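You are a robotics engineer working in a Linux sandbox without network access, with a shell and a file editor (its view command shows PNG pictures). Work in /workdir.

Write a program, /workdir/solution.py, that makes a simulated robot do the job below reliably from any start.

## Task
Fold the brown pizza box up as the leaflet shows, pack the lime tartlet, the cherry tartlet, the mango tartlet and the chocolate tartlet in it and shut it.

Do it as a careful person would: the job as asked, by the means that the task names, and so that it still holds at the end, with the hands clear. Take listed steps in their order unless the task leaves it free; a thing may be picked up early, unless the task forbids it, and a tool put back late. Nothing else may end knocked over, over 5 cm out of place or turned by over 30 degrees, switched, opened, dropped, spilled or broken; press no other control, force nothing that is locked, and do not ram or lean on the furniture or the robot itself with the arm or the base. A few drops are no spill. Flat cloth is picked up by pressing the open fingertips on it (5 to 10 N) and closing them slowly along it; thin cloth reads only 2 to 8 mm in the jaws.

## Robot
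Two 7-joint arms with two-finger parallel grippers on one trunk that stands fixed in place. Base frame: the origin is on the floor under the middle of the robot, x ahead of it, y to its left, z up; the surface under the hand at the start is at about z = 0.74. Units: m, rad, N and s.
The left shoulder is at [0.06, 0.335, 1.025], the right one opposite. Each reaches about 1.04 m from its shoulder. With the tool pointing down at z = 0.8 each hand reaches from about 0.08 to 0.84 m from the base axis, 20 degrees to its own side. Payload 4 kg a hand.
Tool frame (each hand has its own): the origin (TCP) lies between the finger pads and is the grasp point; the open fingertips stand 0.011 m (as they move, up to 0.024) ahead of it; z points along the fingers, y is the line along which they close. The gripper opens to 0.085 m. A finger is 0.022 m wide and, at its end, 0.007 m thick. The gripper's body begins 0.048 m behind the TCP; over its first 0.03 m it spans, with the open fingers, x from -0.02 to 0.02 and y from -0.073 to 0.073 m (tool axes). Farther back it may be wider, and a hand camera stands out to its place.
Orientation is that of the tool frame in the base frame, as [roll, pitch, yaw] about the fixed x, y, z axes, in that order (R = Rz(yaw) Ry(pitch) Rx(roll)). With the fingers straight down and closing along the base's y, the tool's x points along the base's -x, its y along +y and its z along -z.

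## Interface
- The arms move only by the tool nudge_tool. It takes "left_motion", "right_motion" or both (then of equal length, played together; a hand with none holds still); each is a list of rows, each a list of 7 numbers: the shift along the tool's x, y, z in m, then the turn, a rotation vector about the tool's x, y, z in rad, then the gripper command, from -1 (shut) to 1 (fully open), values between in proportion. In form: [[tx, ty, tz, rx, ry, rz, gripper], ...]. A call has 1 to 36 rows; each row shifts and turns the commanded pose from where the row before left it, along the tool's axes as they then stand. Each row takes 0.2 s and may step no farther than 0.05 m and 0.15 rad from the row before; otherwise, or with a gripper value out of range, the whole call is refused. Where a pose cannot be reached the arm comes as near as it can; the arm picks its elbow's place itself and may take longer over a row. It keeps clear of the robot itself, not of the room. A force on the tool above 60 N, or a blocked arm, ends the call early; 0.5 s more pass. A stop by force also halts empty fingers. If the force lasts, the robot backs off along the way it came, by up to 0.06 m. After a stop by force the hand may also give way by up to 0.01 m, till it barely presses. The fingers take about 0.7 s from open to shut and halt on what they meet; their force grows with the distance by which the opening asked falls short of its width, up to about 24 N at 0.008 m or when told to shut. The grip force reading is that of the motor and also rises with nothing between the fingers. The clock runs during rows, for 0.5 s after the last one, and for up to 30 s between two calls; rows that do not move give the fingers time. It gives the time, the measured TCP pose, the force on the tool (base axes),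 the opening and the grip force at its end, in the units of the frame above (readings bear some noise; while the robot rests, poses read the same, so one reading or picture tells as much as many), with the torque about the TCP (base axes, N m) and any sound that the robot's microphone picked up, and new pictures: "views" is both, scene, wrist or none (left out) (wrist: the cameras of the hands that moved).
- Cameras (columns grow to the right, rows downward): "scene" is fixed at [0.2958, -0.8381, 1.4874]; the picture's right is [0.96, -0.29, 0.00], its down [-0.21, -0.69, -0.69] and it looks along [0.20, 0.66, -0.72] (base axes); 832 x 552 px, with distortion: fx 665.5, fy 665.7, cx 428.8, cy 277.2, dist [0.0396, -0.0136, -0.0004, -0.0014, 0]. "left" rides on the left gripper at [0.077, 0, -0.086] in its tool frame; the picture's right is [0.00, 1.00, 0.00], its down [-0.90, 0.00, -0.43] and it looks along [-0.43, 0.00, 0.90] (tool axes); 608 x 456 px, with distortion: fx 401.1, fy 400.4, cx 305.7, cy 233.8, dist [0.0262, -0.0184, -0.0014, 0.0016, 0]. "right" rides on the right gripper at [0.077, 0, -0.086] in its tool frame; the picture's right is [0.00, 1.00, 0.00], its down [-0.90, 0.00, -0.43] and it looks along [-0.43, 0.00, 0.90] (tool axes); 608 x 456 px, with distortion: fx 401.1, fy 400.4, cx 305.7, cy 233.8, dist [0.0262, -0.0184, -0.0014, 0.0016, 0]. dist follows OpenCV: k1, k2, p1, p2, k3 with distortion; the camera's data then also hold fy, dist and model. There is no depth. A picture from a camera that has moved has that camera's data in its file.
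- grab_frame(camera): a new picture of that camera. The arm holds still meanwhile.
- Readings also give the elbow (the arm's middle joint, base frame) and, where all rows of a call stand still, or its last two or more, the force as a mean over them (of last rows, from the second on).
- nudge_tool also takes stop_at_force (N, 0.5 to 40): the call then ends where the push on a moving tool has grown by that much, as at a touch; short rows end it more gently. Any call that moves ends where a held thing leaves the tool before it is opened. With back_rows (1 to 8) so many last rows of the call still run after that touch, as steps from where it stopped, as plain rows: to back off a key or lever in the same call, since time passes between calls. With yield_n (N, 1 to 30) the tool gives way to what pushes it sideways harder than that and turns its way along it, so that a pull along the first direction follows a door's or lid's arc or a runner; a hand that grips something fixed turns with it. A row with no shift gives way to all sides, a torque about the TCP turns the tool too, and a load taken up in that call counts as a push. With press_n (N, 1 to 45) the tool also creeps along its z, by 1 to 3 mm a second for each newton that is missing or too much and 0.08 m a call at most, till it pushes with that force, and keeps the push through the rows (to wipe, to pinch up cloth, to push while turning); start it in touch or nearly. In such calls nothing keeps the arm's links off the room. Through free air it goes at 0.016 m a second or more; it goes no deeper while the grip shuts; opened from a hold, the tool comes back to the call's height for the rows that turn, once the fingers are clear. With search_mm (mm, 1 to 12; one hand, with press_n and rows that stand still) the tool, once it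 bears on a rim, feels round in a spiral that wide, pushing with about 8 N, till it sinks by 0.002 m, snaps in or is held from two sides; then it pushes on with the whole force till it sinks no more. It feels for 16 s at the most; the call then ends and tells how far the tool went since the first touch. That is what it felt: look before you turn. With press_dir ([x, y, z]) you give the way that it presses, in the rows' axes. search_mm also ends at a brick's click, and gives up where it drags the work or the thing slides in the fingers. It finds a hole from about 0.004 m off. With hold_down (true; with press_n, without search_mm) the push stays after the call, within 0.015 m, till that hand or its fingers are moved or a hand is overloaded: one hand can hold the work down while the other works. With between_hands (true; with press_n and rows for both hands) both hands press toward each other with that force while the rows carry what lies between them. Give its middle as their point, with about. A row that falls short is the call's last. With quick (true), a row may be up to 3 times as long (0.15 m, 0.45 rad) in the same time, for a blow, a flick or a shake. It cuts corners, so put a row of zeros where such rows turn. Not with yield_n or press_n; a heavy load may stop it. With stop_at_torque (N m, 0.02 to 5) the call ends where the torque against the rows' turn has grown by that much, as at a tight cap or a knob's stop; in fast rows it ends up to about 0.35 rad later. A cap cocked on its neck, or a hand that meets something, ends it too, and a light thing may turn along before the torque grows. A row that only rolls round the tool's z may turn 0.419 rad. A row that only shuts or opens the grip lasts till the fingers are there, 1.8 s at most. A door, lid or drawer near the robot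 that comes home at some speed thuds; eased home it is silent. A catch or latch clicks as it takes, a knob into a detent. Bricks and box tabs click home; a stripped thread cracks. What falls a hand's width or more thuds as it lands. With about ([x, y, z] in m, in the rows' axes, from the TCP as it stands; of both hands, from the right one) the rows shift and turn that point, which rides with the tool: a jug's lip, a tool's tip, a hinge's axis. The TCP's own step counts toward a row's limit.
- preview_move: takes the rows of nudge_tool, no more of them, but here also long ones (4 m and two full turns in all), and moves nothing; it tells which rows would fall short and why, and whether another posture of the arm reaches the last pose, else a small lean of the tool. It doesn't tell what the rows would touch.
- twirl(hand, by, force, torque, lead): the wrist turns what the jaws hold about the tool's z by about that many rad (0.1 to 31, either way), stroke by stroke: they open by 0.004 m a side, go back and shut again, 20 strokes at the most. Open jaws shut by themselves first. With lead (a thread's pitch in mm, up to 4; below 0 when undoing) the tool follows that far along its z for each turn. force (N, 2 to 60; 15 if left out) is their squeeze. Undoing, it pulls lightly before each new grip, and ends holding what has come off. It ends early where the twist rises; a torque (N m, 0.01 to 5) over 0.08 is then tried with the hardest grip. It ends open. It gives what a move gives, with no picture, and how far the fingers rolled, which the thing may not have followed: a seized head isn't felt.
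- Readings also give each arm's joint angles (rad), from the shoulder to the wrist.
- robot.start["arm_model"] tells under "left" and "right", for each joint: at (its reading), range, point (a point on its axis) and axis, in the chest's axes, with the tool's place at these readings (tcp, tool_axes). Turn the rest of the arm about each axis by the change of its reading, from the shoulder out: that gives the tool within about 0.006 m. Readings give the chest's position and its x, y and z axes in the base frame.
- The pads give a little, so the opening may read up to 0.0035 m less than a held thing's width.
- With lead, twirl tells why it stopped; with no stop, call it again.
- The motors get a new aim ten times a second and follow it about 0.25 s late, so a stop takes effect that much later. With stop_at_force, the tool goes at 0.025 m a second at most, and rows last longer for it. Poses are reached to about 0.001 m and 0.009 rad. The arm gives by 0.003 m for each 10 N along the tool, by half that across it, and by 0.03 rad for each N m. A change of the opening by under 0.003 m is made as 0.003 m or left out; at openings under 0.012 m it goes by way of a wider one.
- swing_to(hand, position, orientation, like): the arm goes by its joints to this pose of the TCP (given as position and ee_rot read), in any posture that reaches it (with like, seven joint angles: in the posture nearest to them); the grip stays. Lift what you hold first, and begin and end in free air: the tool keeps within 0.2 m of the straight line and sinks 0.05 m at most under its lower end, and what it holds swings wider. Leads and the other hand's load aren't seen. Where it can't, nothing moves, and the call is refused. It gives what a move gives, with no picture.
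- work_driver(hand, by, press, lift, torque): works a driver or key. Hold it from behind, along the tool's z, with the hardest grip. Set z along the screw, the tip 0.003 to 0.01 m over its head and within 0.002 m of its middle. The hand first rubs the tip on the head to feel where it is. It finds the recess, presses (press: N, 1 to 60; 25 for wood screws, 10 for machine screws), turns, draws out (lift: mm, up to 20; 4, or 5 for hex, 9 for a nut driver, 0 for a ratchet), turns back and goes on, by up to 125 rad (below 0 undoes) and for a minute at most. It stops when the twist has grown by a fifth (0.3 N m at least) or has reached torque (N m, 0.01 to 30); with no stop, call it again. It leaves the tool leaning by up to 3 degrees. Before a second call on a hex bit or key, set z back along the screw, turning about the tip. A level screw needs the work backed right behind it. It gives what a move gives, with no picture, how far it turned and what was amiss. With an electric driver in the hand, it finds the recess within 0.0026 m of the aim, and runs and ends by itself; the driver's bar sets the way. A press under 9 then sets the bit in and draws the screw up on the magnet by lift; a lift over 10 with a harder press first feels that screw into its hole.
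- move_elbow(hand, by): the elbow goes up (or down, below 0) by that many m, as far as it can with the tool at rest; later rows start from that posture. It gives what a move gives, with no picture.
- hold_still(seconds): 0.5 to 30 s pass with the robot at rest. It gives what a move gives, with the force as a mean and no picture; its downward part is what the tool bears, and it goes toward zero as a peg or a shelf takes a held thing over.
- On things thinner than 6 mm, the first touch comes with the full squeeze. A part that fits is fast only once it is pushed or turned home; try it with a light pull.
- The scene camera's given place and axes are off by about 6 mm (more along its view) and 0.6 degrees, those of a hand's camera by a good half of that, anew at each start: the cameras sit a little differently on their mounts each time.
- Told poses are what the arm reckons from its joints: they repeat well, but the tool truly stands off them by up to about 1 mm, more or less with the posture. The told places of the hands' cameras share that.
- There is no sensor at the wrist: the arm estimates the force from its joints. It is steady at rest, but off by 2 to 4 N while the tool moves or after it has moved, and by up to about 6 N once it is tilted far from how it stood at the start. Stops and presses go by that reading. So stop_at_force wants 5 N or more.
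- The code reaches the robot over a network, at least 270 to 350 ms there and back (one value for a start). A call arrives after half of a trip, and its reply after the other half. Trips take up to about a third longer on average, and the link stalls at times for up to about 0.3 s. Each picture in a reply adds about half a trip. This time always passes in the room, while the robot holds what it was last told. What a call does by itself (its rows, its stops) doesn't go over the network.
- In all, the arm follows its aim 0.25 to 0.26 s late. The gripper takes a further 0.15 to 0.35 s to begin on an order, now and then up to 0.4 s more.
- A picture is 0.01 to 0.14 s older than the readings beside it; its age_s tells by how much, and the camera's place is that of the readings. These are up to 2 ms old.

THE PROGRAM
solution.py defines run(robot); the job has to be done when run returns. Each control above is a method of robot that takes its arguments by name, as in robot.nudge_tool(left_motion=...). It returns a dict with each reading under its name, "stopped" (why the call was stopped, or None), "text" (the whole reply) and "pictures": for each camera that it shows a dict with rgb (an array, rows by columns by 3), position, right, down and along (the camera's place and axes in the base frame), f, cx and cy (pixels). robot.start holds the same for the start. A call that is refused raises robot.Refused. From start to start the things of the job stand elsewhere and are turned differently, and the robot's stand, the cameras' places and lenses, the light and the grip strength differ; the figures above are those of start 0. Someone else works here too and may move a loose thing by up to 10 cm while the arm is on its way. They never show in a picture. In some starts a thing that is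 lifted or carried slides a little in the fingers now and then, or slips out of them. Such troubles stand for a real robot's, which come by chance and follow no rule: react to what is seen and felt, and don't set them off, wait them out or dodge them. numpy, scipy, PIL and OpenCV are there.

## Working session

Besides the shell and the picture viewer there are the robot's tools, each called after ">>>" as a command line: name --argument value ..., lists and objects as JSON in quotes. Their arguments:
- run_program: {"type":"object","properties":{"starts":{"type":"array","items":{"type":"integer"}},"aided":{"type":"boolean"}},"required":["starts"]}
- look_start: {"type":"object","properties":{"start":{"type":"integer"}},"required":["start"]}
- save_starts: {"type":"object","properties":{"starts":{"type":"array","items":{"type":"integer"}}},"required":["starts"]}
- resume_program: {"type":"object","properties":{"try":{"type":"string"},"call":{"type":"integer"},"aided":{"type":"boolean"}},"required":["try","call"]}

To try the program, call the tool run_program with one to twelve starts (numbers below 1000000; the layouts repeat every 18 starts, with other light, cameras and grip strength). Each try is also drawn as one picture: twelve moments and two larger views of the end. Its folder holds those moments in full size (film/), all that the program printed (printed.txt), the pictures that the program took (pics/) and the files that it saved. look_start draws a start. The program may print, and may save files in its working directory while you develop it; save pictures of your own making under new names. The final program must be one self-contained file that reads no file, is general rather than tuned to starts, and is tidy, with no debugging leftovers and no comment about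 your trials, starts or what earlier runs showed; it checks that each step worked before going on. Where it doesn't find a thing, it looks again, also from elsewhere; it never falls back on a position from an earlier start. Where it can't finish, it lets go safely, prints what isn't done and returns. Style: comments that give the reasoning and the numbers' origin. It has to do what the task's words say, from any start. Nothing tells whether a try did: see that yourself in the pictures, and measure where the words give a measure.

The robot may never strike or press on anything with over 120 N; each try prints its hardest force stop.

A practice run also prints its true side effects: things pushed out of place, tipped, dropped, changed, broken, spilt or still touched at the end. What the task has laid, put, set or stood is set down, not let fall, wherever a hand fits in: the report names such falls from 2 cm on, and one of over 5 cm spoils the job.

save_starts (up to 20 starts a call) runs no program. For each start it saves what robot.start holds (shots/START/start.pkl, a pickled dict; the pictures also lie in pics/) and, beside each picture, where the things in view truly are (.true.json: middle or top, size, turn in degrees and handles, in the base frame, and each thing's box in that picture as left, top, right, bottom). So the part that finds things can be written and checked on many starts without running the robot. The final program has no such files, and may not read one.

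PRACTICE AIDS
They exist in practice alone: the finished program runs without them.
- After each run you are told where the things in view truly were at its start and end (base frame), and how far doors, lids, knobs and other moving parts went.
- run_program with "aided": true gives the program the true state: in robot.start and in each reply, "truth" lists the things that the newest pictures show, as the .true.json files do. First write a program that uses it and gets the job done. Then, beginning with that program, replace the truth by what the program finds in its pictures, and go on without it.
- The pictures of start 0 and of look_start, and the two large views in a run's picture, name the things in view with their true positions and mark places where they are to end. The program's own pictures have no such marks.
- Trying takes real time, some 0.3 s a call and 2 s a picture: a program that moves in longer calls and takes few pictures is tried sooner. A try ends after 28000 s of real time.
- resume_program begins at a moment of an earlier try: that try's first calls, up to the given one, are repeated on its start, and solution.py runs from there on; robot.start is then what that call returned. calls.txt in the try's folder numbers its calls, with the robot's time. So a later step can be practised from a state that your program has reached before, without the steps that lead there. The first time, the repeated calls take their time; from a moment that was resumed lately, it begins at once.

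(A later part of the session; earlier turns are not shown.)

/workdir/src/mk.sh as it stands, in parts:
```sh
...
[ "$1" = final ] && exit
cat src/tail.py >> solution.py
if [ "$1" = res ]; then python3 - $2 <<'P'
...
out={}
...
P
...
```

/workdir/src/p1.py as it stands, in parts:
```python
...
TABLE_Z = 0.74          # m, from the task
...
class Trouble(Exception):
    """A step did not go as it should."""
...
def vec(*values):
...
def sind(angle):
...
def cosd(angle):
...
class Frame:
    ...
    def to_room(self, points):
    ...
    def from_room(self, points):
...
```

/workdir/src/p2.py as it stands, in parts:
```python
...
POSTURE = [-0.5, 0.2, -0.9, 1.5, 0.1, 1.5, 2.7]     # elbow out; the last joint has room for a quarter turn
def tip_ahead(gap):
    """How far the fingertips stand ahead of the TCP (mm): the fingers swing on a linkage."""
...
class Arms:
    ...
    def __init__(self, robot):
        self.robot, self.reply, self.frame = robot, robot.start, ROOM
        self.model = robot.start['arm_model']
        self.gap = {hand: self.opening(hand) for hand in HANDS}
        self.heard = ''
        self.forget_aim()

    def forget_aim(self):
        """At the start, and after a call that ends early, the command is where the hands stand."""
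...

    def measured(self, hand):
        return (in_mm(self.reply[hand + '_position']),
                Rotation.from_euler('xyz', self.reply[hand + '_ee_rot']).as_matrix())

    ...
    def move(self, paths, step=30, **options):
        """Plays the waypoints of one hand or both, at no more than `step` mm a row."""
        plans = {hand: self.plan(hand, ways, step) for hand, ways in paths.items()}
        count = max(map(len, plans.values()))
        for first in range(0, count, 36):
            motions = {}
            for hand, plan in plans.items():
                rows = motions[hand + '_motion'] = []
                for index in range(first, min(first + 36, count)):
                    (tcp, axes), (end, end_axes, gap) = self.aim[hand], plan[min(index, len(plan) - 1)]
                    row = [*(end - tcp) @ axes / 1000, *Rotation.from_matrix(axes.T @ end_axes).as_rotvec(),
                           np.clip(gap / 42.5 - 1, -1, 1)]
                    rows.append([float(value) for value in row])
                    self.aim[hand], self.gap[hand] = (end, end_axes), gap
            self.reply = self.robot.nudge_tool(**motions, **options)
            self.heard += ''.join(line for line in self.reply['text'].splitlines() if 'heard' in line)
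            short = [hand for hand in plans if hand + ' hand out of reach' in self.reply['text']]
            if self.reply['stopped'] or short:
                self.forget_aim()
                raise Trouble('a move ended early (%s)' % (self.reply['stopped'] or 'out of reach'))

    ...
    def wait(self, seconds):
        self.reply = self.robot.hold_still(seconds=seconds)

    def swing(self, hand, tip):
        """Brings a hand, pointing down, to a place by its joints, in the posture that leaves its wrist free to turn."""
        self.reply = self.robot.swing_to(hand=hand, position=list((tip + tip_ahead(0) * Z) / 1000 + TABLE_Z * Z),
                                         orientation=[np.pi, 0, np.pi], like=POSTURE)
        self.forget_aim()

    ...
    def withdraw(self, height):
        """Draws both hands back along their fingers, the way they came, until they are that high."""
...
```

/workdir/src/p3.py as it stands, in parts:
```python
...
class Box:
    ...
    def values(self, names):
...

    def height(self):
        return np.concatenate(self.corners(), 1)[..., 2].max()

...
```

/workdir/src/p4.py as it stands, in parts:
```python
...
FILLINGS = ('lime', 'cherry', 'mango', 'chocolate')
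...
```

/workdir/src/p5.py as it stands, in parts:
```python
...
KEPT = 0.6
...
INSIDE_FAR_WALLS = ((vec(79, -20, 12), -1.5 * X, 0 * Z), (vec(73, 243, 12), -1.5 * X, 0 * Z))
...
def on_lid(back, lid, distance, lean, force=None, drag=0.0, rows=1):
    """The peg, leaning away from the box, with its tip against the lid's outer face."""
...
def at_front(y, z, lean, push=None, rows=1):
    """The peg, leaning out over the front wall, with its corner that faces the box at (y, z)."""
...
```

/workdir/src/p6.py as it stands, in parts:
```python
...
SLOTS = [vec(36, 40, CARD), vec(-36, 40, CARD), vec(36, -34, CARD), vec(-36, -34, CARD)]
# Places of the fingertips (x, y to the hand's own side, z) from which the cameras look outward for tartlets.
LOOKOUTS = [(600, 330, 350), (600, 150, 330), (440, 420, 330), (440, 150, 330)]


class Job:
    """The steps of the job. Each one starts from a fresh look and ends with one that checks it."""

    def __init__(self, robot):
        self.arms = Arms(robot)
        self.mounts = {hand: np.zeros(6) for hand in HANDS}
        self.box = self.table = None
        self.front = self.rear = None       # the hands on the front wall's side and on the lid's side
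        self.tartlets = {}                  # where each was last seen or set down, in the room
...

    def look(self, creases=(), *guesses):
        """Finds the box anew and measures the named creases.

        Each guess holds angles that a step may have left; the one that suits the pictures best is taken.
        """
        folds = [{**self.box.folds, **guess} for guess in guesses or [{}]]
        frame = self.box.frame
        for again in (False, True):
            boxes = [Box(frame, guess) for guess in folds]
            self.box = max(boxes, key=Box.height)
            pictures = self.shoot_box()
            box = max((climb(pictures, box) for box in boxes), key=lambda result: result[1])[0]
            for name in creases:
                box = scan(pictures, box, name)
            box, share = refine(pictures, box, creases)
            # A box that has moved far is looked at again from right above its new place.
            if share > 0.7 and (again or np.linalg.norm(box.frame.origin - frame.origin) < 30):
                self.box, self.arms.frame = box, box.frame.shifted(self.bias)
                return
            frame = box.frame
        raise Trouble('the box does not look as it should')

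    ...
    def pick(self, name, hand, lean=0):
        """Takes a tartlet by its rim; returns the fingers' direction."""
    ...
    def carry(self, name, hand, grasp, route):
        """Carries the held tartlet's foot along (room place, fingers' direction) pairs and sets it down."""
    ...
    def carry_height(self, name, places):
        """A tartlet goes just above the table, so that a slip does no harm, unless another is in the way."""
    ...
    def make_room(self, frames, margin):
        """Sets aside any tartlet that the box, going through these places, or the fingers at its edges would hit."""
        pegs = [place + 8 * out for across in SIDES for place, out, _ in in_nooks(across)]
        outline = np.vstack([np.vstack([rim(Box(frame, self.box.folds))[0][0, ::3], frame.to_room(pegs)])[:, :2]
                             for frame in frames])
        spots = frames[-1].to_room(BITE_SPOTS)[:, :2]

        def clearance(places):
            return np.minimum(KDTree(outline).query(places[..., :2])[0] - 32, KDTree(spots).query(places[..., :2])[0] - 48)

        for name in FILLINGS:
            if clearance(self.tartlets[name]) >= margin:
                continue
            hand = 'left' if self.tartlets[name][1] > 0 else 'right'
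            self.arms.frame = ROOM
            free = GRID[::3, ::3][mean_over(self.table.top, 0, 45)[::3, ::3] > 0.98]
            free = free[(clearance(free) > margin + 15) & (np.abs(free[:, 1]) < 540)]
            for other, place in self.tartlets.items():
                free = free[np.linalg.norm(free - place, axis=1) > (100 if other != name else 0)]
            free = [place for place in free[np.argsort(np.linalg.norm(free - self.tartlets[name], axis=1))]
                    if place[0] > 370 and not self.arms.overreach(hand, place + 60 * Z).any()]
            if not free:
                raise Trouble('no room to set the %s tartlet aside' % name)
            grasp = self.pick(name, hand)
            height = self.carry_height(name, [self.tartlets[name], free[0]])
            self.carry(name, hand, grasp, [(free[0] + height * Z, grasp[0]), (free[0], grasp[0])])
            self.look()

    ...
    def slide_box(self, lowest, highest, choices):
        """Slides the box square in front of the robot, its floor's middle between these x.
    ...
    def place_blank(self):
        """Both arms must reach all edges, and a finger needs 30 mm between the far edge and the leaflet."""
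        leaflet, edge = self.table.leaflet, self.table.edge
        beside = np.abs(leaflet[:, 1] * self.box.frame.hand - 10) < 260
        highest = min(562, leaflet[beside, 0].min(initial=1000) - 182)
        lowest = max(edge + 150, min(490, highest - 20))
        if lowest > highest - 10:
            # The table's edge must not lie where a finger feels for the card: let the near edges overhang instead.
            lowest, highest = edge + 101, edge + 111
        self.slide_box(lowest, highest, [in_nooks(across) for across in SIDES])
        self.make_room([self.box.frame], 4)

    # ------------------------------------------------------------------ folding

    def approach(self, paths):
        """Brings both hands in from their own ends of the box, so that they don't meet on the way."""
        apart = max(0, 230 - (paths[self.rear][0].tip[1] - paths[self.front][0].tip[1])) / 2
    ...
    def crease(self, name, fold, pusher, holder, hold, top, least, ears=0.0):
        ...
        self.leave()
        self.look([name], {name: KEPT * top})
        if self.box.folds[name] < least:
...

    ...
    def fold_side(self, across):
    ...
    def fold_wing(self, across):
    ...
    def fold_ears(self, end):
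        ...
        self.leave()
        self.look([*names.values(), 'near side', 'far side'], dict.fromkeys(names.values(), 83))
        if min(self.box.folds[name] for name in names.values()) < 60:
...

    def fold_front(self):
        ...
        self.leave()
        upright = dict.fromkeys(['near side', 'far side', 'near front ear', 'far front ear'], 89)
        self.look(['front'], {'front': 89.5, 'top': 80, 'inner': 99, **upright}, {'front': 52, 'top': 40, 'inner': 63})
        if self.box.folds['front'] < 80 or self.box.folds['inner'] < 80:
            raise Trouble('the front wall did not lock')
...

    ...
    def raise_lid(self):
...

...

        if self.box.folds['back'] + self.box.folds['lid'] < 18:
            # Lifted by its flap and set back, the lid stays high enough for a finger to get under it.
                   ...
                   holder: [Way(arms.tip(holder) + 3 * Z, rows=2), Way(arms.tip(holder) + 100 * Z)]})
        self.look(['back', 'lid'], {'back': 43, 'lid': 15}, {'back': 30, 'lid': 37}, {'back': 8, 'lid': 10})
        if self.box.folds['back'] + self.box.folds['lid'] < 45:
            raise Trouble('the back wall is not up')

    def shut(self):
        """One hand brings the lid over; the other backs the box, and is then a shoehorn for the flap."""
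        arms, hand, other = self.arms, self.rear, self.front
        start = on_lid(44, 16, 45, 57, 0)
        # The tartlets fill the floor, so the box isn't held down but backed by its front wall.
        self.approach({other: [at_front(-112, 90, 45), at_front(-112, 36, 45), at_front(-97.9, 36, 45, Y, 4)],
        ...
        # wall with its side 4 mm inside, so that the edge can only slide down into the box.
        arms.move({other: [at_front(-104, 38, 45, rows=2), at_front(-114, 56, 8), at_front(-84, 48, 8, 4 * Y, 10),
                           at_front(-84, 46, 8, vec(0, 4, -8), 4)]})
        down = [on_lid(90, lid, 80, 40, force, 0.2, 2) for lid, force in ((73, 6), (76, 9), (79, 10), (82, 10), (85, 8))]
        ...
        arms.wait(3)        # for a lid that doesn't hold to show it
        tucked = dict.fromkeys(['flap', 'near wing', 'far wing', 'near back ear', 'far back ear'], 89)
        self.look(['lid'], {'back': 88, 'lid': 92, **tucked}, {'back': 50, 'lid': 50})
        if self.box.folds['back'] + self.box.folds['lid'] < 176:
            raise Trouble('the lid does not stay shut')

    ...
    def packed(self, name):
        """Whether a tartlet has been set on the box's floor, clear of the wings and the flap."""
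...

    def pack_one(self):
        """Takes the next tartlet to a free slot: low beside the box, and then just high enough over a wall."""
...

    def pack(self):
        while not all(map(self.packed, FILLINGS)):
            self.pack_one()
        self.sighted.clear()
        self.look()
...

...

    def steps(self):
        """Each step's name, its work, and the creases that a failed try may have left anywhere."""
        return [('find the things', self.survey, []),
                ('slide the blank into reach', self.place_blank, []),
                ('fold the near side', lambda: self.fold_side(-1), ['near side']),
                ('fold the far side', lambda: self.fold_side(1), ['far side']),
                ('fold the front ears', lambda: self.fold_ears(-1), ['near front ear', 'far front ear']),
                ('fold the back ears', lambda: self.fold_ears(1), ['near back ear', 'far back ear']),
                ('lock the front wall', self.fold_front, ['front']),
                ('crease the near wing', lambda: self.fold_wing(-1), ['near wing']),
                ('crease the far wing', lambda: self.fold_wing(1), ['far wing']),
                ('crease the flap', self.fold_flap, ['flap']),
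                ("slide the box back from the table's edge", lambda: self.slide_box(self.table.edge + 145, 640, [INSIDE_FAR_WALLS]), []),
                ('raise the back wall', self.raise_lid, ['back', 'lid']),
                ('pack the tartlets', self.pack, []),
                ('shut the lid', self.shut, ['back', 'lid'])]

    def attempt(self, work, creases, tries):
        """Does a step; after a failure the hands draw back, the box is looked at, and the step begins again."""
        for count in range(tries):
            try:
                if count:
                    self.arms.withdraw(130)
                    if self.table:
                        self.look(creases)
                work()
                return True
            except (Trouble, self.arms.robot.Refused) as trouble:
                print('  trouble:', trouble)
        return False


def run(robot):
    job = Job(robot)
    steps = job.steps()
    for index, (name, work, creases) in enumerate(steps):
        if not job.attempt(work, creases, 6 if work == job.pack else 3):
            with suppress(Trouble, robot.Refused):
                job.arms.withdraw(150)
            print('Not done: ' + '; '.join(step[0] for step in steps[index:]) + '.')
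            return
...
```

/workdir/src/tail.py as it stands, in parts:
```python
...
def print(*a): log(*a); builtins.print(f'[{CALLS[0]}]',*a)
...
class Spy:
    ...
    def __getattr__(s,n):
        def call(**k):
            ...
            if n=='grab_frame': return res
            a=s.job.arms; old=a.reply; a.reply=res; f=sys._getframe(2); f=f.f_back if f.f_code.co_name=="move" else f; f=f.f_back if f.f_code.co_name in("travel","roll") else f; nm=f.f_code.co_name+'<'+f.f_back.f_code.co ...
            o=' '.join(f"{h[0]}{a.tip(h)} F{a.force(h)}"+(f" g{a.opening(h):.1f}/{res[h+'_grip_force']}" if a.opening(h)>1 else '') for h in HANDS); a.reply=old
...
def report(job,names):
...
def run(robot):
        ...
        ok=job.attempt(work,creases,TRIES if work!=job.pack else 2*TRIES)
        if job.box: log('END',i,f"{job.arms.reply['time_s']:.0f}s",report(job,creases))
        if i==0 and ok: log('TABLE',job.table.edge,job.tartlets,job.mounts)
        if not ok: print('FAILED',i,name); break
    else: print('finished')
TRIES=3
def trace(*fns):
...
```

View /tmp/m.png

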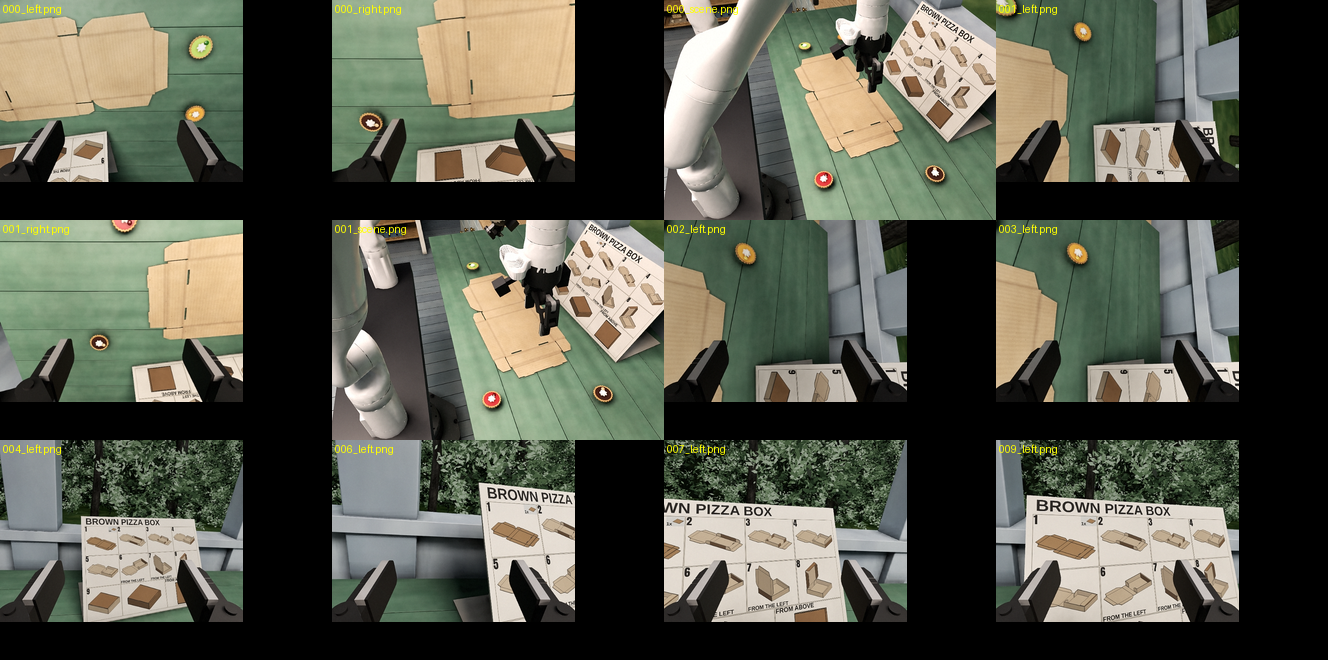

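```bash
cd /workdir; cat > src/p0.py <<'E'
"""Folds a pizza box from its flat blank, packs four tartlets in it and shuts it.

The hand cameras find the blank by fitting a model of its panels to its outline, and after each step
the same fit measures the creases. One hand holds the card down while the shut fingers of the other,
used as a peg, fold it. Card springs back, so each crease is folded past its place and held there for
a while. The lid's wings and flap need the table under them for that, so they are creased while the
lid still lies flat; they go in behind the walls as the lid comes down.

Lengths are in mm and angles in degrees, except where the robot is spoken to.
"""
E
python3 - <<'E'
def sub(f,a,b):
    s=open(f).read(); assert s.count(a)==1,(f,a,s.count(a)); open(f,'w').write(s.replace(a,b))
def between(f,a,b,new):
    s=open(f).read(); i=s.index(a); j=s.index(b,i) if b else len(s); open(f,'w').write(s[:i]+new+s[j:])
P2,P6='src/p2.py','src/p6.py'
sub(P2,'''            self.reply = self.robot.nudge_tool(**motions, **options)
            self.heard += ''.join(line for line in self.reply['text'].splitlines() if 'heard' in line)
''','''            self.call(self.robot.nudge_tool, **motions, **options)
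''')
sub(P2,"        self.heard = ''\n","")
sub(P2,'''    def measured(self, hand):''','''    def call(self, control, **arguments):
        try:
            self.reply = control(**arguments)
        except self.robot.Refused as refusal:
            self.forget_aim()
            raise Trouble('a move was refused (%s)' % refusal) from refusal

    def measured(self, hand):''')
sub(P2,"        self.reply = self.robot.hold_still(seconds=seconds)","        self.call(self.robot.hold_still, seconds=seconds)")
between(P2,"        self.reply = self.robot.swing_to(","        self.forget_aim()\n\n    def overreach",'''        self.call(self.robot.swing_to, hand=hand, position=list((tip + tip_ahead(0) * Z) / 1000 + TABLE_Z * Z),
                  orientation=[np.pi, 0, np.pi], like=POSTURE)
''')
sub(P6,'''(440, 420, 330), (440, 150, 330)]
''','''(440, 420, 330), (440, 150, 330)]

# How the creases stand when a step has worked (first), and when it has broken off and the card has sprung back.
FRONT_STATES = [{'front': 89.5, 'top': 80, 'inner': 99,
                 **dict.fromkeys(['near side', 'far side', 'near front ear', 'far front ear'], 89)},
                {'front': 52, 'top': 40, 'inner': 63}, {'top': 0, 'inner': 0}]
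RAISED_STATES = [{'back': 43, 'lid': 15}, {'back': 30, 'lid': 37}, {'back': 8, 'lid': 10}]
SHUT_STATES = [{'back': 89, 'lid': 91,
                **dict.fromkeys(['flap', 'near wing', 'far wing', 'near back ear', 'far back ear'], 89)},
               {'back': 51, 'lid': 55, 'flap': 66}, {'back': 43, 'lid': 15, 'flap': 66}]
''')
sub(P6,"    def look(self, creases=(), *guesses):","    def look(self, creases=(), guesses=({},)):")
sub(P6,"for guess in guesses or [{}]]","for guess in guesses]")
sub(P6,"self.look([name], {name: KEPT * top})","self.look([name], [{name: KEPT * top}])")
sub(P6,"'far side'], dict.fromkeys(names.values(), 83))","'far side'], [dict.fromkeys(names.values(), 83)])")
between(P6,"        upright = dict.fromkeys(","        if self.box.folds['front'] < 80 or","        self.look(['front'], FRONT_STATES)\n")
sub(P6,"self.look(['back', 'lid'], {'back': 43, 'lid': 15}, {'back': 30, 'lid': 37}, {'back': 8, 'lid': 10})\n        if self.box.folds['back'] + self.box.folds['lid'] < 45:","self.look(['back', 'lid'], RAISED_STATES)\n        if self.box.slope() < 45:")
sub(P6,"if self.box.folds['back'] + self.box.folds['lid'] < 18:","if self.box.slope() < 18:")
sub('src/p3.py','''    def height(self):''','''    def slope(self):
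        """How far the lid has come over: 0 when it lies flat, 180 when it is shut."""
        return self.folds['back'] + self.folds['lid']

    def height(self):''')
between(P6,"        tucked = dict.fromkeys(","            raise Trouble('the lid does not stay shut')","""        self.look(['lid'], SHUT_STATES)
        if self.box.slope() < SHUT:
""")
sub(P6,'''        start = on_lid(44, 16, 45, 57, 0)
''','''        if self.box.slope() >= SHUT:
            return
        start = on_lid(44, 16, 45, 57, 0)
''')
sub(P6,'''RAISED_STATES = [''','''RAISED_STATES = [''')
sub(P6,'''{'back': 43, 'lid': 15, 'flap': 66}]
''','''{'back': 43, 'lid': 15, 'flap': 66}]
SHUT = 169              # from this slope on the flap is behind the wall; a lid that doesn't hold springs back to 105
''')
sub(P6,"at_front(-84, 48, 8, 4 * Y, 10),\n                           at_front(-84, 46, 8, vec(0, 4, -8), 4)]","at_front(-85, 48, 8, 4 * Y, 10),\n                           at_front(-85, 46, 8, vec(0, 4, -8), 4)]")
between(P6,"    def pack_one(self):","    def pack(self):",'''    def pack_one(self, name):
        """Takes a tartlet to a free slot: low beside the box, and then just high enough over a wall."""
        behind = self.box.frame.from_room(self.tartlets[name])[1] > 100
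        hand = self.rear if behind else self.front
        # Beside the lid the hand has to lean by 15 degrees to keep its body clear of it.
        grasp = along, camera = self.pick(name, hand, 15 if behind else 0)
        beside = -Z * cosd(15) - camera * sind(15) if behind else along
        self.fallen.discard(name)
        frame = self.box.frame
        x, y, _ = start = frame.from_room(self.tartlets[name])
        others = [frame.from_room(place) for other, place in self.tartlets.items() if other != name]
        inside = max(abs(x), abs(y)) < 90

        def merit(slot):
            """Room comes first. Then the slot on the tartlet's own side, so that it passes over no other."""
            room = min(66, *(np.linalg.norm(slot - place) for place in others))
            return room - (np.linalg.norm(slot - start) / 50 if inside else (slot[1] > 0) != behind)

        slot = max(SLOTS, key=merit)
        # From behind the lid the way leads round its near side, from elsewhere over the front wall.
        if inside:
            route = [start]
        elif behind:
            route = [vec(x, max(y, 300), 0), vec(-128, 300, 0)] if x > -128 else [start]
            route.append(vec(-128, slot[1], 0))
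        else:
            route = [vec(x, min(y, -143), 0), vec(slot[0], -143, 0)]
        route, slot = [frame.to_room(place) for place in route], frame.to_room(slot)
        low = self.carry_height(name, [self.tartlets[name]] + route) * Z
        high = (38 if inside else 52) * Z       # the tartlets are 30 mm high and the walls 45
        self.carry(name, hand, grasp, [(route[0] + low, along), *[(place + low, beside) for place in route[1:]],
                                       *[(route[-1] + high, beside)] * 2,
                                       (slot * vec(1, 1, 0) + high, along), (slot, along)])

''')
sub(P6,'''        while not all(map(self.packed, FILLINGS)):
            self.pack_one()
''','''        for name in FILLINGS:
            if not self.packed(name):
                self.pack_one(name)
''')
between(P6,"    def steps(self):",None,'''    def steps(self):
        """Each step's name, its work, and what to measure after a failed try (as `look` takes it)."""
        return [('find the things', self.survey, ()),
                ('slide the blank into reach', self.place_blank, ()),
                ('fold the near side', lambda: self.fold_side(-1), (['near side'],)),
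                ('fold the far side', lambda: self.fold_side(1), (['far side'],)),
                ('fold the front ears', lambda: self.fold_ears(-1), (['near front ear', 'far front ear'],)),
                ('fold the back ears', lambda: self.fold_ears(1), (['near back ear', 'far back ear'],)),
                ('lock the front wall', self.fold_front, (['front'], FRONT_STATES)),
                ('crease the near wing', lambda: self.fold_wing(-1), (['near wing'],)),
                ('crease the far wing', lambda: self.fold_wing(1), (['far wing'],)),
                ('crease the flap', self.fold_flap, (['flap'],)),
                ("slide the box back from the table's edge", self.leave_edge, ()),
                ('raise the back wall', self.raise_lid, (['back', 'lid'], RAISED_STATES)),
                ('pack the tartlets', self.pack, ()),
                ('shut the lid', self.shut, (['lid'], SHUT_STATES))]

    def attempt(self, work, review, tries):
        """Does a step; after a failure the hands draw back, the box is looked at, and the step begins again."""
        for count in range(tries):
            try:
                if count:
                    self.arms.withdraw(130)
                    if self.table:
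                        self.look(*review)
                work()
                return True
            except Trouble as trouble:
                print('  trouble:', trouble)
        return False


def run(robot):
    job = Job(robot)
    steps = job.steps()
    for index, (_, work, review) in enumerate(steps):
        # Any of the four tartlets may be moved or slip, so packing gets more tries.
        if not job.attempt(work, review, 8 if work == job.pack else 4):
            with suppress(Trouble):
                job.arms.withdraw(150)
            print('Not done: ' + '; '.join(step[0] for step in steps[index:]) + '.')
            return
    print('Done: the box is folded, packed and shut.')
''')
sub(P6,'''        self.make_room([self.box.frame], 4)
''','''        self.make_room([self.box.frame], 4)

    def leave_edge(self):
        """A box that was folded at the table's edge is pushed to where it stands wholly on the table."""
        self.slide_box(self.table.edge + 145, 640, [INSIDE_FAR_WALLS])
''')
T='src/tail.py'
sub(T,"report(job,creases))\n        if i==0","report(job,creases[0] if creases else []))\n        if i==0")
sub(T,"a=s.job.arms; old=a.reply; a.reply=res; f=sys._getframe(2);","a=s.job.arms; old=a.reply; a.reply=res; f=sys._getframe(3);")
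sub(T,"    else: print('finished')\nTRIES=3","    else: print('finished')\nTRIES=4")
sub(T,"        if i==0 and ok:","        if i==12 and ok: print('packed',*[f'{n}{job.box.frame.from_room(p)[:2]}' for n,p in job.tartlets.items()])\n        if i==0 and ok:")
E
src/mk.sh dev ""; awk 'length>120{c++} END{print c" long lines"}' <(cat src/p[0-6].py)
```

```text
22 long lines
```

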